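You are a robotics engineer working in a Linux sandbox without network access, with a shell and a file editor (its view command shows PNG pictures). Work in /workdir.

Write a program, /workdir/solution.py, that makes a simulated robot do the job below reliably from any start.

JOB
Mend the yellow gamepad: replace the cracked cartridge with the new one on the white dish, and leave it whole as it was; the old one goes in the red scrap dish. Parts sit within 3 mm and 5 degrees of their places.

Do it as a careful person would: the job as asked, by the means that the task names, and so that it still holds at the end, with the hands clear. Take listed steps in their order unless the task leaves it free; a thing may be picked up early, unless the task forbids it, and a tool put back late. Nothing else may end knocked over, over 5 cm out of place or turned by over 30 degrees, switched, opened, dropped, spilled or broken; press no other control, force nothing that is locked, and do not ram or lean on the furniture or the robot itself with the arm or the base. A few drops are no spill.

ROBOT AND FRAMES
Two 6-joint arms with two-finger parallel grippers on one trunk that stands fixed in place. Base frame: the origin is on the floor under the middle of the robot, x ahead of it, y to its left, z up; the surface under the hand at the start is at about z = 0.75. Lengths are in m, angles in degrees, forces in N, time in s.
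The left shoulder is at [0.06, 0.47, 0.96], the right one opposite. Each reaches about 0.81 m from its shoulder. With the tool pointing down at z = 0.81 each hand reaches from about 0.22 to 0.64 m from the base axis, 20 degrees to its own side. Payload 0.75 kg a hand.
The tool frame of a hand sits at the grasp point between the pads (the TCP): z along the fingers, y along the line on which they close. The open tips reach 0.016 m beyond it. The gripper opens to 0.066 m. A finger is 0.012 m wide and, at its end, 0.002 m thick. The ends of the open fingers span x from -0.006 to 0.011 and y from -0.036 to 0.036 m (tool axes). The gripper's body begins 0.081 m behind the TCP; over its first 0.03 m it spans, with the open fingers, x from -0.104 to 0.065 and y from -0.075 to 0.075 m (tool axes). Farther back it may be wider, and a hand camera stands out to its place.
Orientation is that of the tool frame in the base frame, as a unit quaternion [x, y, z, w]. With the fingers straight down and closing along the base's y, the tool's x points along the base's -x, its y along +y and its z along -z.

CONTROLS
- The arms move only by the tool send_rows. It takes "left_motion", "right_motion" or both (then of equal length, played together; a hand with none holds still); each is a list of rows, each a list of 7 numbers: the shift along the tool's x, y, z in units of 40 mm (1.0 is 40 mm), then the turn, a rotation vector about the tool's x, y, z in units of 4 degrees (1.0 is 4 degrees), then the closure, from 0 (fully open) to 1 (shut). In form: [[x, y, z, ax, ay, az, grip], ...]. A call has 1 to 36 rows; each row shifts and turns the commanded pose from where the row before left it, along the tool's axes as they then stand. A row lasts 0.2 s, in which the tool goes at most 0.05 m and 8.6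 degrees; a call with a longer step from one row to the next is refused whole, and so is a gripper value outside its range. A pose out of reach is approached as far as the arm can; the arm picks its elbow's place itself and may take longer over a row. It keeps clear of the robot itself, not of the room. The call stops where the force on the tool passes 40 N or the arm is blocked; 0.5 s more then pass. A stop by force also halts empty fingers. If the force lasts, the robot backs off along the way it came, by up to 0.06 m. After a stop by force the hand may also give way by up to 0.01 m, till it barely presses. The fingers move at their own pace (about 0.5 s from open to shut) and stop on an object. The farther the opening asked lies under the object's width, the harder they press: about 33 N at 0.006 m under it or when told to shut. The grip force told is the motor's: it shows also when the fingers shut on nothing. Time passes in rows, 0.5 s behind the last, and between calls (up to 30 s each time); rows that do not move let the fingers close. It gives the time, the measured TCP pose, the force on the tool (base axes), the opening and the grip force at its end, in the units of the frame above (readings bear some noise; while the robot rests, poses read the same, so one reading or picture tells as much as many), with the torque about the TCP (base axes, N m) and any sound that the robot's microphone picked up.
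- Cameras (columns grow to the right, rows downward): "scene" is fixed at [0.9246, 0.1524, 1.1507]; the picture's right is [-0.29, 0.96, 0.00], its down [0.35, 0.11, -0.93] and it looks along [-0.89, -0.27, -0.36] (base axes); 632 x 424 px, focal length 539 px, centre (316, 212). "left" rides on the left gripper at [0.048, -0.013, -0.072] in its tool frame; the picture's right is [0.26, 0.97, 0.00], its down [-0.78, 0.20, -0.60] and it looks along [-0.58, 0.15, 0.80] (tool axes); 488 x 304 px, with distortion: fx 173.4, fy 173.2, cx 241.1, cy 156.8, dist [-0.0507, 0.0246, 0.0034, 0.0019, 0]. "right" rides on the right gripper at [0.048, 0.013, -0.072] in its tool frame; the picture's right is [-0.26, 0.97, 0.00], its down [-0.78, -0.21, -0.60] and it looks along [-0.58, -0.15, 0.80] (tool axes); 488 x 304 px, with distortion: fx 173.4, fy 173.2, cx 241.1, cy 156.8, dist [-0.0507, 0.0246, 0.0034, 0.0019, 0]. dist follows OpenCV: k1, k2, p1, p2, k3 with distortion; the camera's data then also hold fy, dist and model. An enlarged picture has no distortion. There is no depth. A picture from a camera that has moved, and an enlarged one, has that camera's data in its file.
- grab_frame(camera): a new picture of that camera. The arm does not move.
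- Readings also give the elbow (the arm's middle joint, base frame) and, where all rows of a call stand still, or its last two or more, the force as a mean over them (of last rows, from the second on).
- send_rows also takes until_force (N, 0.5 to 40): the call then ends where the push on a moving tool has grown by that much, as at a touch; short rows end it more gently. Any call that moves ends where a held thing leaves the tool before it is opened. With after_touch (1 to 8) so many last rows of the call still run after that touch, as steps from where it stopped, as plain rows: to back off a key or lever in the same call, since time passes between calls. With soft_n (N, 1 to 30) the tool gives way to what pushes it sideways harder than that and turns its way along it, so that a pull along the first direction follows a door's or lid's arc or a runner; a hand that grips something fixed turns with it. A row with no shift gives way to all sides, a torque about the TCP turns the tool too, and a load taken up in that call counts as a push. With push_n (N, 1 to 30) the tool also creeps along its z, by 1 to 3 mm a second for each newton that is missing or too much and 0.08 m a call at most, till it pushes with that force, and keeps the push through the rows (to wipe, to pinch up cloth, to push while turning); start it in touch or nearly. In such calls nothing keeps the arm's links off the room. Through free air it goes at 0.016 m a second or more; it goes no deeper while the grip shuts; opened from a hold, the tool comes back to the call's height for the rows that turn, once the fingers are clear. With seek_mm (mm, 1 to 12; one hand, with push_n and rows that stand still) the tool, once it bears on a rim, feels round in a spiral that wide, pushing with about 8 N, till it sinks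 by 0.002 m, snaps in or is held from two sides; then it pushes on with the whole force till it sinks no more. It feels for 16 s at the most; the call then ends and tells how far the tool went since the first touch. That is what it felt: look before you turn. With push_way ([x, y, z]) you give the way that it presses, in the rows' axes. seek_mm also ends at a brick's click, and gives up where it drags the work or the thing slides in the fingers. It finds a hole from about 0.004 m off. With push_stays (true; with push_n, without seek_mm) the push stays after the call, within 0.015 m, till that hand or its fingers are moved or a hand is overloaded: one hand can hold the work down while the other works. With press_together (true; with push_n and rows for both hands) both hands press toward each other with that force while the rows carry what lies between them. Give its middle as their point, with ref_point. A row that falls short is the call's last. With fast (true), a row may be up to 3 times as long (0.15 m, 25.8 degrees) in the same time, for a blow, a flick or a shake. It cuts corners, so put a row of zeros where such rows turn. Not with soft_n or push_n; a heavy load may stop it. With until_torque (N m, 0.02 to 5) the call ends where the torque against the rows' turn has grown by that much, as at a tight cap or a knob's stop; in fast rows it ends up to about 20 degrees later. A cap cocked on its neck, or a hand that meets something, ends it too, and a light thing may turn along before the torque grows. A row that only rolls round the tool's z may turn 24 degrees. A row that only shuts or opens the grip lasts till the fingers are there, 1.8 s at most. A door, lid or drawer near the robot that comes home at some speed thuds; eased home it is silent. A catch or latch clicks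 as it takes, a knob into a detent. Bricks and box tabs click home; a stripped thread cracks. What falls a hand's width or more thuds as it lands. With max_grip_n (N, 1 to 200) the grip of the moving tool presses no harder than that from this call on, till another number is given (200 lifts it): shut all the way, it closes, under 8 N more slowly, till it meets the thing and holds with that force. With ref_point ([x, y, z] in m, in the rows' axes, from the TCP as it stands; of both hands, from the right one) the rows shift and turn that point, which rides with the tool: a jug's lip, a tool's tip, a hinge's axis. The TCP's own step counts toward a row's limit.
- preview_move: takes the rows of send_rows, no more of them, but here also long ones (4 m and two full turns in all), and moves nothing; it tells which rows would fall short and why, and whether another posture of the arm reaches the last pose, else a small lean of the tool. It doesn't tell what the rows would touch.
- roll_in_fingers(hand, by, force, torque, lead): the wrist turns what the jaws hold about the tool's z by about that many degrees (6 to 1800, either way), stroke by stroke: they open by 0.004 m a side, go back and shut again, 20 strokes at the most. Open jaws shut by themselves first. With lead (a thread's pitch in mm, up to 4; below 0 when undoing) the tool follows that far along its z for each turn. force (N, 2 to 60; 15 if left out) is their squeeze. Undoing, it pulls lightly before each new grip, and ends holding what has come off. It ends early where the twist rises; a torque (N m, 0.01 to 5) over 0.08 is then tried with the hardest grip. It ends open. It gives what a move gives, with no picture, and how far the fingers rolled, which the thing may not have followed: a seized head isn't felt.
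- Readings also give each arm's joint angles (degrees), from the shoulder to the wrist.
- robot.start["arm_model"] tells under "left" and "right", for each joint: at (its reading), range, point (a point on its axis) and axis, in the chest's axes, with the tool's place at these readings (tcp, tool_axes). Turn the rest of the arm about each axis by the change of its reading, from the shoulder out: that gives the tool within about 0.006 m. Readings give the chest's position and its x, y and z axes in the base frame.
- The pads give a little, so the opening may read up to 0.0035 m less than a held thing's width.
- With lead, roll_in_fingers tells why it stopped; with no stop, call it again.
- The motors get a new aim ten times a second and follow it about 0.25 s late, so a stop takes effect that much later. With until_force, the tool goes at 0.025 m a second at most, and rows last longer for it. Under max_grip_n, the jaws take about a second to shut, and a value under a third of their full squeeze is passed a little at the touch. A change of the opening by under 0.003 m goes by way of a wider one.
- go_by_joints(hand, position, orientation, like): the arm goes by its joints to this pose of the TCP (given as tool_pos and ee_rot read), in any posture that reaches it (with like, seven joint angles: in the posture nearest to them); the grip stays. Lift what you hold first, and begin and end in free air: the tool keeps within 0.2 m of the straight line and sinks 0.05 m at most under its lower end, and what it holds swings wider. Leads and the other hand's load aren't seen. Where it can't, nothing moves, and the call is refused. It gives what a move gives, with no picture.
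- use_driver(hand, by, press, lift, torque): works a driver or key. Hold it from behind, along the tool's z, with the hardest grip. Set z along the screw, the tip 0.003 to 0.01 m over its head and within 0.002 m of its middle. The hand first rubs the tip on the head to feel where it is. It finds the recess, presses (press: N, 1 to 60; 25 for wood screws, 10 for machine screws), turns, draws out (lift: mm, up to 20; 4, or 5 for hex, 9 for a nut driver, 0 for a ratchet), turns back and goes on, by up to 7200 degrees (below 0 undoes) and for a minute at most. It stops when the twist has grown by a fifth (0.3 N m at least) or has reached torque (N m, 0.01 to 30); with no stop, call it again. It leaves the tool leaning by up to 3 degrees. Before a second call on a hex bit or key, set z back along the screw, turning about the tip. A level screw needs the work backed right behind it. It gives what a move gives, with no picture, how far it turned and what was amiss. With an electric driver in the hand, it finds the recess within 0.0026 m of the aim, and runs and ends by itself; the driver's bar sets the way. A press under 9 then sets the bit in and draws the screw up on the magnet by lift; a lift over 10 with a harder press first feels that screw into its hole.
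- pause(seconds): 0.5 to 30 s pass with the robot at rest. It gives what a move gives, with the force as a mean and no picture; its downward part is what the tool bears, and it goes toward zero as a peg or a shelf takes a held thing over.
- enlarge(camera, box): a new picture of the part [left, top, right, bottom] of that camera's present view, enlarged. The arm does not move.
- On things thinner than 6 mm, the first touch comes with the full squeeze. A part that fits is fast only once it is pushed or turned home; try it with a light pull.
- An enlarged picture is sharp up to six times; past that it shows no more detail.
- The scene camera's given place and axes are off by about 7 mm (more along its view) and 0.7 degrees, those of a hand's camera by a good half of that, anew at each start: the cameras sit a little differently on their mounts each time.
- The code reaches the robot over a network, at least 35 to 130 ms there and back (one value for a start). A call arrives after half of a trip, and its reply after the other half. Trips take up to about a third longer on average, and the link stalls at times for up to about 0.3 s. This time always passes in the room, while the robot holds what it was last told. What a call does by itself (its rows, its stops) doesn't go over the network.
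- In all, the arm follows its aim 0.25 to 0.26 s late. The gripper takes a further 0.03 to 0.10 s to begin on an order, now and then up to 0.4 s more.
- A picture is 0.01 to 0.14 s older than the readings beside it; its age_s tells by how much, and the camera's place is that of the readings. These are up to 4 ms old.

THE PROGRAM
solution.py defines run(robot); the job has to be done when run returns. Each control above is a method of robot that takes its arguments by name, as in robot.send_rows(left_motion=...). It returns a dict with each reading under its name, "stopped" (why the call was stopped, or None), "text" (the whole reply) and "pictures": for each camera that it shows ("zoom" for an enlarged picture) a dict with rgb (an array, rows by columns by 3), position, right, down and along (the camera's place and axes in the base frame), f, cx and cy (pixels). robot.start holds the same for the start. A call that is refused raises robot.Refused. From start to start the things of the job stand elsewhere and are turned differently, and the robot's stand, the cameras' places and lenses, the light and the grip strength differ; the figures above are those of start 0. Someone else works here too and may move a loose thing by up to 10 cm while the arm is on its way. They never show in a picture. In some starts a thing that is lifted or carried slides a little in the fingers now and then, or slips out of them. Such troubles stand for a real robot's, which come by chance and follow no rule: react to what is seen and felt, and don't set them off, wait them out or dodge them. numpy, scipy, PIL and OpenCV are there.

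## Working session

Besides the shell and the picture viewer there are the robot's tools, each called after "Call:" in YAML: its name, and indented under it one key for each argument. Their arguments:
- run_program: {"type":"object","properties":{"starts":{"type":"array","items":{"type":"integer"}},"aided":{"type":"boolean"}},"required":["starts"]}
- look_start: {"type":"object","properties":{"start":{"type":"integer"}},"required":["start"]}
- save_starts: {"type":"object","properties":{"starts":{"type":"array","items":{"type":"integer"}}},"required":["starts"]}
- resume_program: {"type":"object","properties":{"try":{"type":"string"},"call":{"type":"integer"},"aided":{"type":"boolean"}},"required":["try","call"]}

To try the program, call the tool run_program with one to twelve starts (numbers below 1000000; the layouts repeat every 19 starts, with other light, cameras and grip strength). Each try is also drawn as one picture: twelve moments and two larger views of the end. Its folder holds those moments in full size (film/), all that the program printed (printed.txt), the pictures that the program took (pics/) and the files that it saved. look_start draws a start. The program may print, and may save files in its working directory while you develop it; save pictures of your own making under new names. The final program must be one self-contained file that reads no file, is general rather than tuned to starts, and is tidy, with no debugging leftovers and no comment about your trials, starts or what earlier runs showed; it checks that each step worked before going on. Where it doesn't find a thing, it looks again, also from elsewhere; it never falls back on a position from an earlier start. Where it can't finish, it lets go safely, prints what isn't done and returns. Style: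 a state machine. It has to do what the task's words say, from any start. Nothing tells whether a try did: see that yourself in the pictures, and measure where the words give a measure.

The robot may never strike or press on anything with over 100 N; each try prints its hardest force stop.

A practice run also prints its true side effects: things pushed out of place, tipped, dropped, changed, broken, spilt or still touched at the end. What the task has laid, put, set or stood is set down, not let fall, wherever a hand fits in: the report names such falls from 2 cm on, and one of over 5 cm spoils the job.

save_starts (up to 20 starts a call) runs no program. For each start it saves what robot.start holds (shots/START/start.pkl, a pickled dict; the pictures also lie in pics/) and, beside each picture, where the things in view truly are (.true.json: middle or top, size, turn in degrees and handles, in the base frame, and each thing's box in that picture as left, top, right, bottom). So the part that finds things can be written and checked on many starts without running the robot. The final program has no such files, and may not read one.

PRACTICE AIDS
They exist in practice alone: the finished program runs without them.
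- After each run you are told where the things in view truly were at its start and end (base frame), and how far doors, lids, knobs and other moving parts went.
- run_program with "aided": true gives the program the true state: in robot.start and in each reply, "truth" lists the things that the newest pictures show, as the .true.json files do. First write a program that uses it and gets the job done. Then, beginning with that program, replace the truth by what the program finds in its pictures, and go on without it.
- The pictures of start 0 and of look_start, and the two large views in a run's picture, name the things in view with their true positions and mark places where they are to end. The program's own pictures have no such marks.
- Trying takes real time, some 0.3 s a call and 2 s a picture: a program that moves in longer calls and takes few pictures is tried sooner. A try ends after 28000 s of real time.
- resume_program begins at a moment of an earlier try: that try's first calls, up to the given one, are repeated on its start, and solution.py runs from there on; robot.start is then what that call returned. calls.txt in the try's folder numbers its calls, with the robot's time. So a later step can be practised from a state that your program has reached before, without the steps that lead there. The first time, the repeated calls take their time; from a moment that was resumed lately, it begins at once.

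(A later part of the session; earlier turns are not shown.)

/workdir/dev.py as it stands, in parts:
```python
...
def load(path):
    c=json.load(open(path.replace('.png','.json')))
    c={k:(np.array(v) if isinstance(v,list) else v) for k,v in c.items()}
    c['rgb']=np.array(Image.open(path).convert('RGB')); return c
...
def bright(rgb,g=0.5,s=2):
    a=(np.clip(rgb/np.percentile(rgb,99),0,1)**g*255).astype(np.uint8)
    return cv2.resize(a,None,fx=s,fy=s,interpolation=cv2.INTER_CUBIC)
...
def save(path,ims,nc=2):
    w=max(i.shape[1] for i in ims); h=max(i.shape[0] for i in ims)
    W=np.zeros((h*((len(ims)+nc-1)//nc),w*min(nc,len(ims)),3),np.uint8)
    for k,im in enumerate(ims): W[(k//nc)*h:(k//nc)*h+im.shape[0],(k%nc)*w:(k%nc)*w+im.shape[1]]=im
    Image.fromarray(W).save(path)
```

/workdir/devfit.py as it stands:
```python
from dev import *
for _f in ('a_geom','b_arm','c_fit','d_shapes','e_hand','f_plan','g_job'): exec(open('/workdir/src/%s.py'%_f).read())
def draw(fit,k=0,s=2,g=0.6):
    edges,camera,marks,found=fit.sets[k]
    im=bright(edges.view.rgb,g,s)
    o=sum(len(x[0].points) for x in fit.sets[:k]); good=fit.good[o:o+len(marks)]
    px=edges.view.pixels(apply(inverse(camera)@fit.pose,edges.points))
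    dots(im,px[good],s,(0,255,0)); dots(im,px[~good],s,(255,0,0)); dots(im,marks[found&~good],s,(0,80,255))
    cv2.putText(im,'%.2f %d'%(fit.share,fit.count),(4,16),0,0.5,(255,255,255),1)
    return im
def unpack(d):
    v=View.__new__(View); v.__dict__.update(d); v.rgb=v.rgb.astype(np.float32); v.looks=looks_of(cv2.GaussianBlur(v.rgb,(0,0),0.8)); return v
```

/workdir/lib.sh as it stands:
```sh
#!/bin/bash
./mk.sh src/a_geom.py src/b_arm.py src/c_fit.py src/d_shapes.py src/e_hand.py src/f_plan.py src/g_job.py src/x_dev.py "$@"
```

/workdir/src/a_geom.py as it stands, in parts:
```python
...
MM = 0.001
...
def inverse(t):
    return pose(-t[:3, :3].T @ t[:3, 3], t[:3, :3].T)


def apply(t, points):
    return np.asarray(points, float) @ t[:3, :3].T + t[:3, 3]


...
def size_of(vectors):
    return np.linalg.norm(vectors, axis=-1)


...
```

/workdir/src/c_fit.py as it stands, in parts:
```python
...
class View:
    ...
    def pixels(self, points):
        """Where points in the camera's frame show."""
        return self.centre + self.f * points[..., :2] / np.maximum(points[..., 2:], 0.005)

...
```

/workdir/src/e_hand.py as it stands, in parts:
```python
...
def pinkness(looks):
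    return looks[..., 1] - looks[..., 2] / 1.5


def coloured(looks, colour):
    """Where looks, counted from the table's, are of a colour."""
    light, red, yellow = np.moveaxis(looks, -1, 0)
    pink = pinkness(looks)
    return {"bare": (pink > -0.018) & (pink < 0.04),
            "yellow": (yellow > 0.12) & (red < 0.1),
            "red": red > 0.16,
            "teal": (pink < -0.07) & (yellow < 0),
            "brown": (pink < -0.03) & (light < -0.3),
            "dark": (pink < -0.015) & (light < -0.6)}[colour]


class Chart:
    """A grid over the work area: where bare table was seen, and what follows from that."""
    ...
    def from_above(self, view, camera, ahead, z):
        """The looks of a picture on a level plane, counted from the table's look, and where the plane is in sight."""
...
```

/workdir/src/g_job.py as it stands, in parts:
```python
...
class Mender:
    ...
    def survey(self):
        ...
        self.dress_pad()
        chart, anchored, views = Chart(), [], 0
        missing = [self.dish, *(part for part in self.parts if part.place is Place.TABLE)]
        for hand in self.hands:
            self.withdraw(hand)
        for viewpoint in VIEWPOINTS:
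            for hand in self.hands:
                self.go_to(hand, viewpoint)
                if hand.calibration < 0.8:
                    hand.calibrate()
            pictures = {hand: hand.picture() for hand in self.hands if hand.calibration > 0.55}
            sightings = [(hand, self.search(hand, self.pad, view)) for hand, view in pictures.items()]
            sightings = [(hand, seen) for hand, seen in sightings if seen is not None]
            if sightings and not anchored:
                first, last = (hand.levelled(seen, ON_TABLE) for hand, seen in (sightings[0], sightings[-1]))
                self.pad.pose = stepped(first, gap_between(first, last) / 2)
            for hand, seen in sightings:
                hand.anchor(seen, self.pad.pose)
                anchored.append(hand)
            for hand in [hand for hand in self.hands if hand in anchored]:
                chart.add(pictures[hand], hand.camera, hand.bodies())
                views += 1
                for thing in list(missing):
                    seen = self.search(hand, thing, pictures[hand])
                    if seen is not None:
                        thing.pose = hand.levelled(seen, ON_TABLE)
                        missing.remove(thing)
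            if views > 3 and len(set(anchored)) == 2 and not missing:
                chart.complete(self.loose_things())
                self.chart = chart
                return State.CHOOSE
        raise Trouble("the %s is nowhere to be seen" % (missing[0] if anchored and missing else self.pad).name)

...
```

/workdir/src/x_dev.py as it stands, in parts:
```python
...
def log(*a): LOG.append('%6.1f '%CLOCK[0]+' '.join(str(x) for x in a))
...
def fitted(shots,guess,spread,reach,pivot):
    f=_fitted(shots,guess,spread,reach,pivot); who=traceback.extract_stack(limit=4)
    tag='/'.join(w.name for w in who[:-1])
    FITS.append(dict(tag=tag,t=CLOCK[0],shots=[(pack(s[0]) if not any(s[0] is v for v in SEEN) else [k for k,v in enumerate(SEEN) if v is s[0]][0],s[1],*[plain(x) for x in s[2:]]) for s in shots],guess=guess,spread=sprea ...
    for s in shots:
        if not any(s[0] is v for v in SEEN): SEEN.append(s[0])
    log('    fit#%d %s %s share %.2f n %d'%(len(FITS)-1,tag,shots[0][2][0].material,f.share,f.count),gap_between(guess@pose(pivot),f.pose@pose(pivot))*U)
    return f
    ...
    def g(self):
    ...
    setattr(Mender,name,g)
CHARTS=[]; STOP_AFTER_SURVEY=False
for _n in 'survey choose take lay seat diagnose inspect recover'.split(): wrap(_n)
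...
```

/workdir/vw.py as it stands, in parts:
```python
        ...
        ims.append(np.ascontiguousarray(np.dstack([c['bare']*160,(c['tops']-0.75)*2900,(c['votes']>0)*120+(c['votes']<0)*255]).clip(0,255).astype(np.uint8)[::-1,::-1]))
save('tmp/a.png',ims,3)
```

```bash
cd /workdir; head -130 runs/030_start3/log.txt
```

```text
   0.0 SURVEY  
   5.7     l go d [ 32.5 273.3  92.1] err [-1.2  0.8  1.2] F [-0.5 -0.1 -0.2] gap 65.9
  11.8     r go d [12.7 90.7 27.7] err [-1.3 -0.5  0. ] F [ 1.3  0.2 -0.5] gap 65.9
  15.1     fit#0 g/survey/calibrate black share 0.54 n 140 [-1.7 -1.2 -1.   0.1 -0.  -0. ]
  18.9     fit#1 g/survey/calibrate black share 0.70 n 192 [ 1.6  4.1  0.8 -0.2  0.1  0.3]
  18.9     likely gamepad [array([ 340., -188.,  -90.])]
  18.9     fit#2 survey/search/fit_thing yellow share 0.84 n 303 [-1.2  2.8 -4.  -0.1 -0.6 -3.2]
  18.9     likely scrap dish [array([330., -22.,  97.])]
  18.9     fit#3 survey/search/fit_thing red share 0.94 n 117 [ 0.  -0.3 -0.8 -0.4  0.1 -0.1]
  18.9     likely new cartridge [array([582., -68.,   0.]), array([ 585., -100.,    0.]), array([445., -30.,   0.])]
  18.9     fit#4 survey/search/fit_thing teal share 0.17 n 12 [ 0.7 -5.5 -0.6 -0.  -0.   3.2]
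  18.9     fit#5 survey/search/fit_thing teal share 0.17 n 12 [ 0.7 -5.5 -0.6 -0.  -0.   1.3]
  18.9     fit#6 survey/search/fit_thing teal share 0.18 n 12 [ 0.6 -5.5 -0.6 -0.  -0.   5.3]
  18.9     fit#7 survey/search/fit_thing teal share 0.14 n 10 [ 0.7 -5.4 -0.5 -0.  -0.   0. ]
  18.9     fit#8 survey/search/fit_thing teal share 0.16 n 11 [ 0.7 -5.4 -0.7 -0.  -0.   3.3]
  18.9     fit#9 survey/search/fit_thing teal share 0.15 n 11 [ 0.6 -5.5 -0.6 -0.  -0.   5.2]
  18.9     fit#10 survey/search/fit_thing teal share 0.14 n 10 [-2.7  7.6  0.6 -0.  -0.   0.2]
  18.9     fit#11 survey/search/fit_thing teal share 0.14 n 10 [-2.8  7.6  0.6 -0.  -0.   0.2]
  18.9     fit#12 survey/search/fit_thing teal share 0.14 n 10 [-2.7  7.7  0.6 -0.  -0.   0.1]
  18.9     fit#13 survey/search/fit_thing teal share 0.14 n 10 [-2.8  7.8  0.4 -0.  -0.   0.1]
  18.9     fit#14 survey/search/fit_thing teal share 0.14 n 10 [-2.7  7.6  0.7  0.  -0.   0.3]
  18.9     fit#15 survey/search/fit_thing teal share 0.14 n 10 [-2.6  7.9  0.4  0.   0.  -0.1]
  18.9     fit#16 survey/search/fit_thing teal share 0.87 n 61 [ 3.4  5.9 -1.4 -0.   0.1 11.9]
  27.8     l go d [ -58.9 -170.7   18.7] err [-0.5 -2.5 -3.7] F [ 1.8 -2.4  2.1] gap 65.9
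  31.4     fit#17 g/survey/calibrate black share 0.79 n 207 [-1.8 -1.2 -1.   0.1 -0.2  0. ]
  35.8     r go d [-58.5 170.8  16.2] err [-1.4  1.9 -1.4] F [-0.1  0.9 -1.1] gap 65.9
  39.2     fit#18 g/survey/calibrate black share 0.77 n 204 [ 1.6  4.2  0.8 -0.3  0.   0.4]
  39.2     likely gamepad []
  39.2     likely gamepad [array([ 332., -170.,  -90.])]
  39.2     fit#19 survey/search/fit_thing yellow share 0.88 n 390 [ 1.1 -5.1  0.8  1.2 -0.4 -2.3]
  44.0     l go d [60.4  1.5 -7. ] err [ 0.5  1.  -0.1] F [ 1.3 -1.   0.7] gap 65.9
  47.7     fit#20 g/survey/calibrate black share 0.78 n 205 [-1.8 -1.2 -1.1  0.2 -0.2 -0. ]
  49.8     r go d [54.8  1.7 -7.2] err [ 1.  -0.9 -0.5] F [ 1.1  1.8 -0.6] gap 65.9
  53.3     fit#21 g/survey/calibrate black share 0.76 n 202 [ 1.6  4.2  0.7 -0.2  0.   0.4]
  53.3     likely gamepad []
  53.3     likely gamepad []
  60.5     l go d [  0.2 -11.  -29.6] err [ 1.4 -0.5 -3.5] F [ 1.8 -1.   0. ] gap 65.9
  64.0     fit#22 g/survey/calibrate black share 0.59 n 157 [-1.8 -1.2 -0.9  0.1 -0.1 -0. ]
  69.1     r go d [  0.1  10.8 -29.5] err [ 0.8 -0.5 -2.3] F [ 1.4  0.7 -1.7] gap 65.9
  72.6     fit#23 g/survey/calibrate black share 0.74 n 196 [ 1.6  4.2  0.8 -0.3  0.1  0.4]
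  72.6     likely gamepad []
  72.6     likely gamepad [array([ 338., -180.,  -90.])]
  72.6     fit#24 survey/search/fit_thing yellow share 0.85 n 312 [-2.5 -5.9  1.1  0.   0.2 -3.9]
  80.0     l go d [-111.7   99.7    3. ] err [-0.5  0.1  2.2] F [ 1.5 -1.5  1. ] gap 65.9
  83.5     fit#25 g/survey/calibrate black share 1.00 n 262 [-1.8 -1.2 -1.   0.2 -0.2  0. ]
  88.9     r go d [-110.1 -102.4    2.4] err [-0.3 -0.6  2.1] F [0.9 0.9 0.9] gap 65.9
  92.2     fit#26 g/survey/calibrate black share 0.85 n 228 [ 1.6  4.2  0.8 -0.2  0.1  0.4]
  92.2     likely gamepad [array([ 320., -130.,  -45.])]
  92.2     fit#27 survey/search/fit_thing yellow share 0.08 n 19 [ -5.9  -6.4 -19.1  -1.3   0.9   0.9]
  92.2     fit#28 survey/search/fit_thing yellow share 0.10 n 24 [-11.3  10.2   0.7  -2.1   0.1   5.8]
  92.2     fit#29 survey/search/fit_thing yellow share 0.13 n 25 [-4.5 -1.  11.5 -0.9  0.2  1.1]
  92.2     likely gamepad [array([ 335., -182.,  -90.])]
  92.2     fit#30 survey/search/fit_thing yellow share 0.89 n 370 [ 5.3 -1.3 -1.9 -0.3 -0.4 -2.6]
  99.8     l go d [190.9 140.  -42.5] err [-0.7  1.3 -0.9] F [-1.4  0.2 -0.3] gap 65.9
 104.3     r go d [ 193.  -138.5  -44.5] err [ 1.1 -1.8 -0.1] F [-1.1  1.2 -1. ] gap 65.9
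 104.3     likely gamepad []
 104.3     likely gamepad [array([ 348., -195.,  -98.])]
 104.3     fit#31 survey/search/fit_thing yellow share 0.80 n 262 [-6.8  8.8 -1.6 -0.8  0.5  3.8]
 104.3     fit#32 survey/search/fit_thing yellow share 0.22 n 59 [ 1.2  4.3  2.5 -2.8 -0.8  1.5]
 104.3     fit#33 survey/search/fit_thing yellow share 0.80 n 264 [-6.7  8.8 -1.5 -0.9  0.4 -8.2]
 104.3   !! Trouble the gamepad is nowhere to be seen
 104.3 RECOVER  
 104.3 SURVEY  
 108.9     l go d [-80.  -61.5  60.2] err [-0.3  0.7  1. ] F [1.6 0.1 0.2] gap 65.9
 111.0     r go d [-76.3  61.7  60. ] err [-0.5 -0.5  0.5] F [2.8 0.3 1. ] gap 65.9
 111.0     likely gamepad []
 111.0     likely gamepad [array([ 335., -188.,  -90.])]
 111.0     fit#34 survey/search/fit_thing yellow share 0.85 n 302 [-1.3  1.6 -0.4 -0.1  0.2 -3.4]
 111.0     likely scrap dish [array([330., -25.,  97.])]
 111.0     fit#35 survey/search/fit_thing red share 0.94 n 115 [-1.   0.9 -0.8 -0.4  0.1 -0.4]
 111.0     likely new cartridge [array([580., -98.,   0.]), array([582., -65.,   0.]), array([445., -30.,   0.])]
 111.0     fit#36 survey/search/fit_thing teal share 0.15 n 10 [ 1.3 21.6  0.7 -0.  -0.   1.7]
 111.0     fit#37 survey/search/fit_thing teal share 0.16 n 11 [ 1.4 21.5  0.6 -0.1 -0.   3.2]
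 111.0     fit#38 survey/search/fit_thing teal share 0.14 n 10 [ 1.   3.   0.6 -0.  -0.   0.3]
 111.0     fit#39 survey/search/fit_thing teal share 0.17 n 12 [ 1.4 21.6  0.6 -0.1 -0.   0.3]
 111.0     fit#40 survey/search/fit_thing teal share 0.16 n 11 [ 1.1  3.1  0.5  0.  -0.   0.2]
 111.0     fit#41 survey/search/fit_thing teal share 0.15 n 11 [ 1.4 21.6  0.6 -0.  -0.   2.7]
 111.0     fit#42 survey/search/fit_thing teal share 0.13 n 9 [-0.5 -9.9 -0.7 -0.  -0.   1.2]
 111.0     fit#43 survey/search/fit_thing teal share 0.16 n 11 [ -0.5 -10.   -0.8  -0.    0.   -3.4]
 111.0     fit#44 survey/search/fit_thing teal share 0.16 n 11 [-0.5 -9.9 -0.8 -0.  -0.   2.7]
 111.0     fit#45 survey/search/fit_thing teal share 0.16 n 12 [ -0.5 -10.   -0.8  -0.1  -0.    0.6]
 111.0     fit#46 survey/search/fit_thing teal share 0.15 n 11 [ -0.5 -10.   -0.8  -0.   -0.    0.1]
 111.0     fit#47 survey/search/fit_thing teal share 0.15 n 11 [ -0.5 -10.   -0.7  -0.   -0.    1.5]
 111.0     fit#48 survey/search/fit_thing teal share 0.88 n 60 [ 2.3  4.1 -1.4 -0.   0.1 11.7]
 119.7     l go d [ -60.3 -170.6   18.8] err [-1.7 -0.5 -1.3] F [-1.5  1.6 -1. ] gap 65.9
 123.8     r go d [-59.2 170.7  18.7] err [-2.4  0.7 -1.5] F [1.8 2.1 1.5] gap 65.9
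 123.8     likely gamepad []
 123.8     likely gamepad [array([ 330., -172.,  -90.])]
 123.8     fit#49 survey/search/fit_thing yellow share 0.85 n 369 [ 1.7 -4.3  0.5  1.4 -0.7 -2.4]
 127.8     l go d [62.3  0.5 -9.1] err [0.9 0.8 0.9] F [-0.6  0.1 -1.3] gap 65.9
 129.6     r go d [54.9  1.7 -7.1] err [ 0.9 -0.1 -2.2] F [2.8 3.9 2.2] gap 65.9
 129.6     likely gamepad []
 129.6     likely gamepad []
 136.2     l go d [ -0.6 -10.8 -30.9] err [-0.3 -0.6 -2.8] F [ 0.1 -0.1 -1. ] gap 65.9
 141.1     r go d [ -0.7  10.2 -28.4] err [-0.4  0.4 -0.2] F [-0.5 -0.7 -1.6] gap 65.9
 141.1     likely gamepad []
 141.1     likely gamepad [array([ 335., -185.,  -98.])]
 141.1     fit#50 survey/search/fit_thing yellow share 0.88 n 310 [-1.5 -2.2  1.7 -0.1  0.4  3.4]
 148.5     l go d [-110.5  100.7    2. ] err [ 0.6 -0.2  0.7] F [ 0.3  0.3 -0.2] gap 65.9
 153.8     r go d [-108.6 -101.8    0.7] err [0.1 0.4 2.6] F [0.4 0.9 0.8] gap 65.9
 153.8     likely gamepad [array([ 318., -128.,  -45.])]
 153.8     fit#51 survey/search/fit_thing yellow share 0.11 n 27 [-6.9  6.2 -1.2 -4.1 -0.5  0.6]
 153.8     fit#52 survey/search/fit_thing yellow share 0.10 n 23 [-9.7 13.2  3.8  2.4 -0.5  3.9]
 153.8     fit#53 survey/search/fit_thing yellow share 0.11 n 20 [-3.2 -9.4  7.  -0.1  1.7 -0.2]
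 153.8     likely gamepad [array([ 332., -185.,  -90.])]
 153.8     fit#54 survey/search/fit_thing yellow share 0.87 n 361 [ 6.1 -0.3 -2.3 -0.3 -0.3 -2.8]
 161.4     l go d [189.9 140.3 -40.9] err [ 0.6 -0.   0.3] F [1.9 0.7 0.9] gap 65.9
 166.0     r go d [ 193.4 -139.5  -45.5] err [-0.  -0.2 -0.5] F [-0.4 -0.2 -0.4] gap 65.9
 166.0     likely gamepad []
 166.0     likely gamepad [array([ 345., -198.,  -98.])]
 166.0     fit#55 survey/search/fit_thing yellow share 0.81 n 258 [-5.3 10.9 -2.1 -0.9  0.4  3.5]
 166.0   !! Trouble the gamepad is nowhere to be seen
 166.0 RECOVER  
 166.0 SURVEY  
 170.1     l go d [-81.2 -59.9  59.1] err [-0.1  1.   1.2] F [0.6 0.3 0.2] gap 65.9
 172.2     r go d [-75.3  60.9  60. ] err [ 0.8 -0.8  0.9] F [ 0.7  0.8 -0.2] gap 65.9
 172.2     likely gamepad []
 172.2     likely gamepad [array([ 335., -188.,  -90.])]
 172.2     fit#56 survey/search/fit_thing yellow share 0.86 n 314 [-3.2  0.3 -0.2 -0.   0.3 -3.4]
 172.2     likely scrap dish [array([328., -25.,  97.])]
 172.2     fit#57 survey/search/fit_thing red share 0.93 n 114 [ 0.3 -0.9 -0.9 -0.4  0.1 -0.5]
 172.2     likely new cartridge [array([580., -70.,   0.]), array([ 582., -103.,    0.]), array([445., -32.,   0.])]
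 172.2     fit#58 survey/search/fit_thing teal share 0.16 n 11 [ 0.8 -7.2 -0.6 -0.  -0.  -2. ]
 172.2     fit#59 survey/search/fit_thing teal share 0.16 n 11 [ 0.8 -7.2 -0.6 -0.  -0.   1.7]
 172.2     fit#60 survey/search/fit_thing teal share 0.16 n 11 [ 0.8 -7.2 -0.7 -0.  -0.  -1.7]
 172.2     fit#61 survey/search/fit_thing teal share 0.14 n 11 [ 0.8 -7.2 -0.6 -0.  -0.   2.6]
 172.2     fit#62 survey/search/fit_thing teal share 0.16 n 11 [ 0.8 -7.2 -0.6 -0.  -0.   1.7]
 172.2     fit#63 survey/search/fit_thing teal share 0.14 n 11 [ 0.8 -7.1 -0.7 -0.   0.  -3.9]
 172.2     fit#64 survey/search/fit_thing teal share 0.14 n 10 [-2.7  5.9  0.6 -0.  -0.   0.2]
 172.2     fit#65 survey/search/fit_thing teal share 0.14 n 10 [-2.7  6.   0.4 -0.  -0.   0.2]
```

```bash
cd /workdir; cat > t12.py <<'EOF'
from devfit import *
def solids(p): 
    out=[]
    for d in p:
        s=(Pillow if d['kind']=='Pillow' else Solid).__new__(Pillow if d['kind']=='Pillow' else Solid); s.__dict__.update(d); out.append(s)
    return out
ch=Chart()
for d,P in (('030_start3',[(443,-26),(582,-68),(585,-100)]),('029_start12',[(485,-190)])):
    L=pickle.load(open('runs/%s/log.pkl'%d,'rb'))
    for w in L['wides'][:8]:
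        looks,seen=ch.from_above(unpack(w['view']),w['camera'],[(solids(s),t) for s,t in w['ahead']],0.762)
        for p in P:
            m=seen&(size_of(ch.places-np.array(p)*MM)<0.025)
            if m.sum()>100:
                l=looks[m]; o=np.argsort(pinkness(l))[:70]; print(d,w['t'],p,'pink pct',np.round(pinkness(l[o])[[5,35,69]],3).tolist(),np.round(l[o].mean(0),2).tolist())
EOF
python t12.py
```

```text
030_start3 18.9 (443, -26) pink pct [-0.12300000339746475, -0.09300000220537186, -0.06400000303983688] [-0.28999999165534973, -0.15000000596046448, -0.09000000357627869]
030_start3 18.9 (582, -68) pink pct [-0.07900000363588333, -0.07599999755620956, -0.07400000095367432] [0.3199999928474426, -0.10999999940395355, -0.05999999865889549]
030_start3 18.9 (585, -100) pink pct [-0.07800000160932541, -0.07500000298023224, -0.07400000095367432] [0.36000001430511475, -0.10999999940395355, -0.05999999865889549]
030_start3 39.2 (443, -26) pink pct [-0.12600000202655792, -0.10100000351667404, -0.07199999690055847] [-0.47999998927116394, -0.1599999964237213, -0.09000000357627869]
030_start3 39.2 (443, -26) pink pct [-0.11699999868869781, -0.09099999815225601, -0.06199999898672104] [-0.20999999344348907, -0.15000000596046448, -0.09000000357627869]
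030_start3 39.2 (582, -68) pink pct [-0.08100000023841858, -0.07800000160932541, -0.07699999958276749] [0.3199999928474426, -0.11999999731779099, -0.05999999865889549]
030_start3 39.2 (585, -100) pink pct [-0.07900000363588333, -0.07599999755620956, -0.0729999989271164] [0.28999999165534973, -0.10999999940395355, -0.05999999865889549]
030_start3 53.3 (443, -26) pink pct [-0.014999999664723873, -0.0, 0.0] [-0.07000000029802322, -0.009999999776482582, -0.0]
030_start3 53.3 (582, -68) pink pct [-0.0729999989271164, -0.07000000029802322, -0.06800000369548798] [-0.14000000059604645, -0.10000000149011612, -0.03999999910593033]
030_start3 53.3 (585, -100) pink pct [-0.0729999989271164, -0.07100000232458115, -0.0689999982714653] [-0.2199999988079071, -0.10000000149011612, -0.03999999910593033]
030_start3 53.3 (443, -26) pink pct [-0.13500000536441803, -0.0949999988079071, -0.06199999898672104] [-0.23999999463558197, -0.1599999964237213, -0.09000000357627869]
030_start3 53.3 (582, -68) pink pct [-0.08100000023841858, -0.07900000363588333, -0.07699999958276749] [0.28999999165534973, -0.10999999940395355, -0.05000000074505806]
030_start3 53.3 (585, -100) pink pct [-0.08100000023841858, -0.07900000363588333, -0.07599999755620956] [0.30000001192092896, -0.10999999940395355, -0.05000000074505806]
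030_start3 72.6 (443, -26) pink pct [-0.125, -0.09700000286102295, -0.07999999821186066] [-0.6600000262260437, -0.1599999964237213, -0.07999999821186066]
030_start3 72.6 (582, -68) pink pct [-0.07199999690055847, -0.06700000166893005, -0.04699999839067459] [-0.20999999344348907, -0.09000000357627869, -0.03999999910593033]
030_start3 72.6 (443, -26) pink pct [-0.10999999940395355, -0.08299999684095383, -0.06199999898672104] [-0.12999999523162842, -0.15000000596046448, -0.09000000357627869]
030_start3 72.6 (582, -68) pink pct [-0.07800000160932541, -0.07599999755620956, -0.07500000298023224] [0.4399999976158142, -0.10999999940395355, -0.05999999865889549]
030_start3 72.6 (585, -100) pink pct [-0.07900000363588333, -0.07699999958276749, -0.07599999755620956] [0.3400000035762787, -0.10999999940395355, -0.05999999865889549]
030_start3 92.2 (443, -26) pink pct [-0.14100000262260437, -0.0820000022649765, -0.02199999988079071] [-0.23000000417232513, -0.12999999523162842, -0.07000000029802322]
029_start12 25.3 (485, -190) pink pct [-0.14900000393390656, -0.11900000274181366, -0.08799999952316284] [-0.8199999928474426, -0.1899999976158142, -0.10999999940395355]
029_start12 25.3 (485, -190) pink pct [-0.14300000667572021, -0.09099999815225601, -0.03200000151991844] [-0.6499999761581421, -0.12999999523162842, -0.05999999865889549]
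029_start12 32.4 (485, -190) pink pct [-0.1509999930858612, -0.09600000083446503, -0.07699999958276749] [-0.7900000214576721, -0.1599999964237213, -0.07999999821186066]
029_start12 38.8 (485, -190) pink pct [-0.13300000131130219, -0.09399999678134918, -0.06599999964237213] [-0.6299999952316284, -0.15000000596046448, -0.07999999821186066]
```

```bash
cd /workdir; python - <<'EOF'
s=open('src/e_hand.py').read()
s=s.replace('"teal": (pink < -0.07) & (yellow < 0),','"teal": (pink < -0.06) & (yellow < 0) & (light < 0.05),')
open('src/e_hand.py','w').write(s)
s=open('src/g_job.py').read()
s=s.replace('hand.calibration < 0.8','hand.calibration < 0.7').replace('hand.calibration > 0.55','hand.calibration > 0.45')
s=s.replace('''            if views > 3 and len(set(anchored)) == 2 and not missing:''','''            if views > 2 and not missing and len(pictures) == 2:''')
open('src/g_job.py','w').write(s)
s=open('src/x_dev.py').read()
s=s.replace("CHARTS=[];","MOST_TROUBLES=2; CHARTS=[];")
open('src/x_dev.py','w').write(s)
EOF
./lib.sh
```

```text
1562 solution.py
```

Call:
run_program:
  starts: [3]

```text
start 3: the program ran to its end; ended at 179 s after 127 calls; force stops 0; side effects: none; picture: runs/031_start3/film.png
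truly, at the start (base frame, m): yellow gamepad middle [0.328, -0.185, 0.765], turned -92.0 degrees; cartridge middle [0.44, -0.024, 0.764], turned -166.0 degrees; stick cover middle [0.333, -0.185, 0.781], turned -92.0 degrees; thumb grip middle [0.334, -0.163, 0.796], turned -92.0 degrees; thumb grip middle [0.333, -0.207, 0.796], turned -92.0 degrees; red scrap dish top [0.323, -0.026, 0.754], turned -81.0 degrees; red scrap dish middle [0.323, -0.026, 0.758], turned -81.0 degrees; white dish middle [0.448, -0.188, 0.754], turned -90.0 degrees; iron's power key middle [0.578, -0.334, 0.772], slid to -0.0 (shut 0.0, open 0.002); service card middle [0.519, -0.225, 0.79], turned -90.0 degrees; cordless soldering iron middle [0.578, -0.333, 0.762], turned -90.0 degrees; soldering tray middle [0.615, -0.34, 0.757], turned -90.0 degrees; kitchen scale middle [0.66, -0.08, 0.759], turned -90.0 degrees; green circuit board middle [0.642, -0.39, 0.756], turned -90.0 degrees
truly, at the end (base frame, m): yellow gamepad middle [0.325, -0.186, 0.765], turned -92.0 degrees; cartridge middle [0.44, -0.024, 0.764], turned -166.0 degrees; stick cover middle [0.33, -0.187, 0.781], turned -92.0 degrees; thumb grip middle [0.331, -0.165, 0.796], turned -91.0 degrees; thumb grip middle [0.408, -0.288, 0.758], turned -91.0 degrees; cracked cartridge middle [0.33, -0.208, 0.783], turned -92.0 degrees; red scrap dish top [0.323, -0.026, 0.754], turned -81.0 degrees; service card middle [0.519, -0.225, 0.79], turned -90.0 degrees; white dish middle [0.448, -0.188, 0.754], turned -90.0 degrees; iron's power key middle [0.578, -0.334, 0.772], slid to -0.0 (shut 0.0, open 0.002); cordless soldering iron middle [0.578, -0.333, 0.762], turned -90.0 degrees; soldering tray middle [0.615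, -0.34, 0.757], turned -90.0 degrees; kitchen scale tare button middle [0.574, -0.135, 0.769], slid to -0.0 (shut 0.0, open 0.002); green circuit board middle [0.642, -0.39, 0.756], turned -90.0 degrees; red scrap dish middle [0.323, -0.026, 0.758], turned -81.0 degrees
truly, parts that move: iron's power key slides from 0 (shut) to 2 (open) mm: -0 at the start, -0 to -0 on the way, -0 at the end; kitchen scale tare button slides from 0 (shut) to 2 (open) mm: -0 at the start, -0 to -0 on the way, -0 at the end
Trouble in TAKE: the thumb grip does not come off
Trouble in SURVEY: the thumb grip is nowhere to be seen
Not done: thumb grip to the table; cover to the table; cracked cartridge to the dish; new cartridge to the pad.
t 178.8 cpu 26 fits 39
```

```bash
cd /workdir; sed -n '/found/,$p' runs/031_start3/log.txt | head -120
```

```text
  44.0   found [('gamepad', array([ 336., -184.,  -93.])), ('scrap dish', array([330., -21.,  97.])), ('new cartridge', array([449., -24.,  12.]))] [0.8, 0.77]
  53.4     l go d [ -0.4 169.   -9.2] err [ 1.6  0.4 -1.6] F [3.7 0.1 1.6] gap 65.9
  53.4 CHOOSE thumb grip TABLE right turn 180 lean 20 to [ 410. -290.  750.] -93  cpu 2.7
  53.4 TAKE thumb grip right
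  58.3     r go d [ -46.3  -75.3 -194.8] err [ 0.3 -0.1  0.9] F [-0.2  0.6 -0.2] gap 65.9
  59.5     fit#8 take/look/fit_thing yellow share 0.90 n 304 [ 4.7 -4.8 -0.3 -0.8 -0.1 -0.6]
  61.6     r go d [  4.2  -3.4 -34.4] err [0.3 0.5 0.4] F [ 1.1  0.7 -0.6] gap 32.9
  61.6     fit#9 take/look/fit_thing yellow share 0.89 n 296 [ 0.2 -0.7 -0.3  0.2 -0.1  0. ]
  63.4     r go d [ 0.1 -1.4 -4.9] err [0.5 0.8 0.7] F [0.4 1.2 1.2] gap 32.9
  65.2     r go d [ -0.5  -0.8 -18.7] err [0.2 0.6 0.7] F [1.2 0.5 0.2] gap 32.9
  65.2     fit#10 take/look/fit_thing yellow share 0.92 n 296 [ 0.4 -0.3  0.3 -0.1  0.  -0. ]
  67.1     r go d [ 0.4 -1.1 -1. ] err [-0.8 -0.9 -0.8] F [-1.5 -0.3 -1.2] gap 32.9
  69.6     r GO d [0. 0. 3.] err [-0.5 -0.6 -1.8] F [ 1.2  1.9 -0.7] gap 17.8
  71.2       HEARD ['pop']
  71.2     r GO d [0.5 0.6 4.8] err [-0.7 -0.5 -0.8] F [ 1.7  0.9 -0.3] gap 17.8
  73.1     r GO d [ 0.7  0.5 12.8] err [0.3 0.2 0.1] F [ 1.4  0.5 -0.2] gap 17.8
  73.1     fit#11 g/take/look_at_held black share 0.69 n 44 [ 0.7 -0.1 -0.2  0.  -0.   0. ]
  73.1 CHOOSE thumb grip TABLE right turn -179 lean 20 to [ 410. -290.  750.] -92  cpu 0.0
  73.1 LAY thumb grip right
  76.2     r go d [ 76.1 -83.4 -25.5] err [ 0.7 -0.4 -0.6] F [ 0.6 -0.9  0. ] gap 17.8
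  76.2     fit#12 g/lay/look_at_held black share 1.00 n 65 [-0.1  0.   0.2 -0.1 -0.  -0. ]
  78.3     r go d [ -0.6   0.5 -20.1] err [-0.8 -0.8 -0.7] F [-1.2 -0.2 -1.2] gap 17.8
  80.0     r GO d [ 0.8  0.8 -5.3] err [0.7 0.5 0.6] F [-0.4  0.1  0.4] gap 17.8
  81.4     r GO d [-0.7 -0.5 -3.6] err [-0.8 -0.3  0.1] F [-1.5 -1.  -0.2] gap 17.8
  82.8     r GO d [ 0.8  0.3 -3.1] err [0.4 0.7 2.4] F [-1.7 -0.8  4.2] gap 17.8
  87.0     r GO d [ 0.  0. 40.] err [-0.4  0.4  0.1] F [-0.5  0.9 -0.1] gap 32.6
  87.0     fit#13 lay/look/fit_thing black share 1.00 n 66 [ 0.   0.7 -0.  -0.2  0.2 -0. ]
  87.0 CHOOSE thumb grip TABLE right turn 180 lean 20 to [430. -90. 750.] -93  cpu 2.4
  87.0 TAKE thumb grip right
  92.3     r go d [-72.4 127.7  52.2] err [-1.5 -0.7  0.4] F [ 0.3 -1.   0.2] gap 32.6
  93.2     fit#14 take/look/fit_thing yellow share 0.94 n 295 [-4.   0.3  0.4  0.6 -0.   0. ]
  95.3     r go d [ -2.6   0.3 -33. ] err [ 0.3 -0.4  0.7] F [ 0.7 -0.7 -0.2] gap 32.6
  95.3     fit#15 take/look/fit_thing yellow share 0.94 n 284 [ 0.7 -0.7  0.  -0.2 -0.1 -0. ]
  97.1     r go d [ 0.1 -0.  -5. ] err [ 0.4 -0.1 -0.7] F [-0.6 -0.2 -0.5] gap 32.6
  99.0     r go d [ -0.4   0.1 -17.3] err [0.4 0.5 1. ] F [ 0.1  0.2 -0.4] gap 32.6
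  99.0     fit#16 take/look/fit_thing yellow share 0.95 n 275 [ 0.  -0.3 -0.3 -0.1  0.1 -0. ]
 100.8     r go d [-0.5 -0.8 -1.4] err [-0.2  0.  -0.6] F [-0.7 -0.5 -0.7] gap 32.6
 103.3     r GO d [0. 0. 3.] err [-0.9  0.1 -2.2] F [-0.5  0.1 -2.9] gap 17.8
 105.0     r GO d [ 0.9 -0.1  5.2] err [-1.8 -1.4 -3.8] F [ 1.6  0.5 -5.4] gap 17.8
 106.6     r GO d [1.8 1.4 6.8] err [ 0.3 -0.4 -3.6] F [ 3.9  2.2 -3.3] gap 17.8
 108.3     r GO d [-0.3  0.4 -5.4] err [-0.3  0.4 -0.1] F [0.2 0.2 3.3] gap 17.8
 108.3   !! Trouble the thumb grip does not come off
 108.3 RECOVER thumb grip right
 112.2     r GO d [ 0.  0. 30.] err [-0.6 -0.6 -1.4] F [-1.9 -2.  -1.6] gap 32.6
 112.2 SURVEY thumb grip right
 113.9     r go d [ 0.  0. 40.] err [ 0.5  0.2 -0.9] F [2.1 2.  0.4] gap 32.6
 117.2     r go d [  43.  -137.9  174.4] err [-0.2 -0.9 -0.4] F [ 0.1  0.1 -0.6] gap 32.6
 118.2     likely gamepad []
 118.2     likely gamepad [array([ 338., -192.,  -98.])]
 118.2     fit#17 survey/search/fit_thing yellow share 0.85 n 266 [-1.1  8.  -2.6 -0.4  0.6  3.8]
 118.2     likely scrap dish [array([338., -20.,  97.])]
 118.2     fit#18 survey/search/fit_thing red share 0.93 n 114 [-0.9 -0.1 -0.4 -0.5  0.  -0.4]
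 118.2     likely thumb grip [array([ 240., -270.,    0.]), array([ 250., -228.,    0.]), array([ 250., -185.,    0.])]
 118.2     fit#19 survey/search/fit_thing black share 0.14 n 5 [11.2 12.9 -0.1  0.  -0.  -0. ]
 118.2     fit#20 survey/search/fit_thing black share 0.17 n 6 [ 2.5  9.   0.1  0.  -0.   0. ]
 118.2     fit#21 survey/search/fit_thing black share 0.13 n 5 [ 3.9  3.4  0.   0.  -0.   0. ]
 118.2     likely new cartridge [array([455., -25.,   0.])]
 118.2     fit#22 survey/search/fit_thing teal share 0.86 n 58 [-0.1  3.6 -1.4 -0.   0.1 11.6]
 125.9     l go d [ -61.1 -170.2   19.8] err [-0.7  0.7  1. ] F [ 0.2 -0.9  1.6] gap 65.9
 130.0     r go d [-60.  170.6  17.6] err [ 0.7 -0.4 -1.6] F [2.1 2.6 2.1] gap 65.5
 130.0     likely gamepad []
 130.0     likely gamepad [array([ 332., -170.,  -90.])]
 130.0     fit#23 survey/search/fit_thing yellow share 0.91 n 369 [ 3.3 -3.9  1.6  1.1 -0.5 -2.7]
 130.0     likely thumb grip []
 133.3     l go d [ 60.9  -0.4 -10.7] err [-0.1  0.9 -1.5] F [-1.2  1.1 -0.3] gap 65.9
 135.2     r go d [52.3  3.6 -6.2] err [-0.5  0.5 -0.8] F [-0.7 -0.3 -0.2] gap 65.5
 135.2     likely gamepad []
 135.2     likely gamepad []
 135.2     likely thumb grip [array([ 562., -390.,    0.]), array([ 585., -345.,    0.]), array([ 560., -420.,    0.])]
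 135.2     fit#24 survey/search/fit_thing black share 0.22 n 8 [ 3.9 14.7  1.6 -0.   0.   0. ]
 135.2     fit#25 survey/search/fit_thing black share 0.28 n 10 [-15.8  14.3  -2.1  -0.    0.    0. ]
 135.2     fit#26 survey/search/fit_thing black share 0.22 n 8 [  4.8 -11.5   0.9  -0.   -0.   -0. ]
 142.4     l go d [  0.5 -10.6 -28.4] err [ 0.9 -0.4 -3. ] F [ 2.8 -3.  -0.6] gap 65.9
 147.3     r go d [  0.4   9.9 -29.9] err [ 0.6 -0.3 -0.6] F [2.9 1.5 0.6] gap 65.5
 147.3     likely gamepad []
 147.3     likely gamepad [array([ 340., -182.,  -98.])]
 147.3     fit#27 survey/search/fit_thing yellow share 0.89 n 301 [-2.2 -1.3  0.9 -0.   0.2  3. ]
 147.3     likely thumb grip [array([ 555., -410.,    0.])]
 147.3     fit#28 survey/search/fit_thing black share 0.22 n 12 [  6.1 -24.    0.8   0.    0.   -0. ]
 154.7     l go d [-111.1  100.2    2.7] err [-0.1  0.5  1.2] F [ 0.4  0.5 -0.8] gap 65.9
 159.6     r go d [-110.  -101.4    1.1] err [ 0.2 -0.2  2. ] F [1.3 1.2 0.8] gap 65.5
 159.6     likely gamepad [array([ 315., -130.,  -45.])]
 159.6     fit#29 survey/search/fit_thing yellow share 0.09 n 18 [ -5.4  -0.6 -11.9  -0.7   1.8  -1. ]
 159.6     fit#30 survey/search/fit_thing yellow share 0.11 n 23 [-8.3  9.1 -1.2  1.4 -0.9  4. ]
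 159.6     fit#31 survey/search/fit_thing yellow share 0.05 n 13 [-2.4  8.7 -4.5 -1.2 -2.4 -0.4]
 159.6     likely gamepad [array([ 338., -180.,  -90.])]
 159.6     fit#32 survey/search/fit_thing yellow share 0.95 n 367 [ 5.7 -2.6 -1.9 -0.3 -0.3 -3.1]
 159.6     likely thumb grip [array([ 568., -318.,    0.]), array([ 565., -348.,    0.])]
 159.6     fit#33 survey/search/fit_thing black share 0.36 n 12 [ 0.8  6.7 -0.1 -0.   0.  -0. ]
 159.6     fit#34 survey/search/fit_thing black share 0.34 n 11 [ 2.  -0.9 -0.   0.  -0.   0. ]
 167.6     l go d [190.6 139.8 -41.5] err [0.4 0.4 0.1] F [-2.  -0.9 -0.7] gap 65.9
 172.1     r go d [ 193.  -139.4  -44.6] err [-0.3  0.3 -0.8] F [ 0.4  0.7 -0.3] gap 65.5
 172.1     likely gamepad []
 172.1     likely gamepad [array([ 350., -192.,  -98.])]
 172.1     fit#35 survey/search/fit_thing yellow share 0.82 n 236 [-5.6 10.  -2.2 -0.7  0.4  3.2]
 172.1     likely thumb grip [array([ 572., -268.,    0.]), array([ 572., -315.,    0.]), array([ 250., -220.,    0.])]
 172.1     fit#36 survey/search/fit_thing black share 0.22 n 13 [ 1.  20.2  0.6  0.   0.   0. ]
 172.1     fit#37 survey/search/fit_thing black share 0.14 n 6 [-3.5 -5.8 -0.2 -0.  -0.  -0. ]
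 172.1     fit#38 survey/search/fit_thing black share 0.22 n 11 [ 2.5 -4.3 -0.5  0.1 -0.1 -0. ]
 172.1   !! Trouble the thumb grip is nowhere to be seen
 172.1 RECOVER thumb grip right
 176.8     l go d [-81.1 -60.2  59.4] err [-0.8 -0.5  1.4] F [-0.2 -0.5 -1.4] gap 65.9
 178.8     r go d [-75.1  60.9  59.6] err [ 0.1 -0.7  0.8] F [ 0.   1.1 -0.9] gap 65.5
```

```bash
cd /workdir; cat >> devfit.py <<'EOF'
def solids(p): 
    out=[]
    for d in p:
        K=Pillow if d['kind']=='Pillow' else Solid; s=K.__new__(K); s.__dict__.update(d); out.append(s)
    return out
def bodies(p): return [(solids(s),t) for s,t in p]
def loadlog(d):
    L=pickle.load(open(glob.glob('/workdir/runs/%s*/log.pkl'%d)[0],'rb')); seen=[]
    for f in L['fits']:
        sh=[]
        for v,c,s,b,a in f['shots']:
            if isinstance(v,dict): seen.append(v)
            else: v=seen[v]
            sh.append((v,c,s,b,a))
        f['shots']=sh
    return L
def shots_of(f): return [(unpack(v),c,solids(s),bodies(b),bodies(a)) for v,c,s,b,a in f['shots']]
def refit(f): return fitted(shots_of(f),f['guess'],f['spread'],f['reach'],f['pivot'])
EOF
cat > vf.py <<'EOF'
from devfit import *
import sys
L=loadlog(sys.argv[1]); ims=[]; s=float(sys.argv[3]) if len(sys.argv)>3 else 1
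for k in map(int,sys.argv[2].split(',')):
    f=L['fits'][k]; g=refit(f); im=draw(g,0,s) if g.sets else bright(f['shots'][0][0]['rgb'],0.6,s)
    cv2.putText(im,'#%d t%.0f'%(k,f['t']),(4,34),0,0.5,(0,255,255),1); ims.append(im)
save('tmp/a.png',ims,int(1500//(488*s)))
EOF
cat > t12.py <<'EOF'
from devfit import *
ch=Chart(); L=loadlog('031'); ims=[]
for w in L['wides'][5::2][:6]:
    looks,seen=ch.from_above(unpack(w['view']),w['camera'],bodies(w['ahead']),0.76)
    m=seen&(size_of(ch.places-np.array([412,-288])*MM)<0.025)
    if m.sum()>30:
        l=looks[m]; o=np.argsort(l[:,0])[:50]; print(w['t'],m.sum(),np.round(l[o][[5,25,-1]],2).tolist(),np.round(pinkness(l[o]).mean(),3))
    im=bright(w['view']['rgb'],0.7,1); v=unpack(w['view']); cv2.circle(im,tuple(np.int32(v.pixels(apply(inverse(w['camera']),[.412,-.288,.76]))).tolist()),14,(0,255,0)); ims.append(im)
save('tmp/a.png',ims,3)
EOF
python t12.py
```

```text
44.0 314 [[-0.28999999165534973, 0.009999999776482582, 0.009999999776482582], [-0.2800000011920929, 0.009999999776482582, 0.009999999776482582], [-0.27000001072883606, 0.0, 0.009999999776482582]] -0.0
118.2 314 [[-1.5800000429153442, -0.009999999776482582, 0.009999999776482582], [-1.2599999904632568, 0.019999999552965164, 0.029999999329447746], [-0.8399999737739563, 0.009999999776482582, 0.019999999552965164]] -0.009
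130.0 314 [[-1.8899999856948853, 0.019999999552965164, 0.019999999552965164], [-1.5099999904632568, -0.0, 0.029999999329447746], [-1.1200000047683716, 0.009999999776482582, 0.009999999776482582]] -0.004
135.2 314 [[-2.0199999809265137, 0.019999999552965164, 0.03999999910593033], [-1.7300000190734863, 0.029999999329447746, 0.029999999329447746], [-1.3200000524520874, 0.0, 0.019999999552965164]] -0.009
147.3 314 [[-1.6699999570846558, 0.0, 0.029999999329447746], [-1.3899999856948853, -0.009999999776482582, 0.009999999776482582], [-1.0700000524520874, 0.009999999776482582, 0.009999999776482582]] -0.011
159.6 314 [[-1.4600000381469727, 0.009999999776482582, 0.009999999776482582], [-1.149999976158142, 0.029999999329447746, 0.019999999552965164], [-0.8299999833106995, -0.0, 0.0]] -0.001
```

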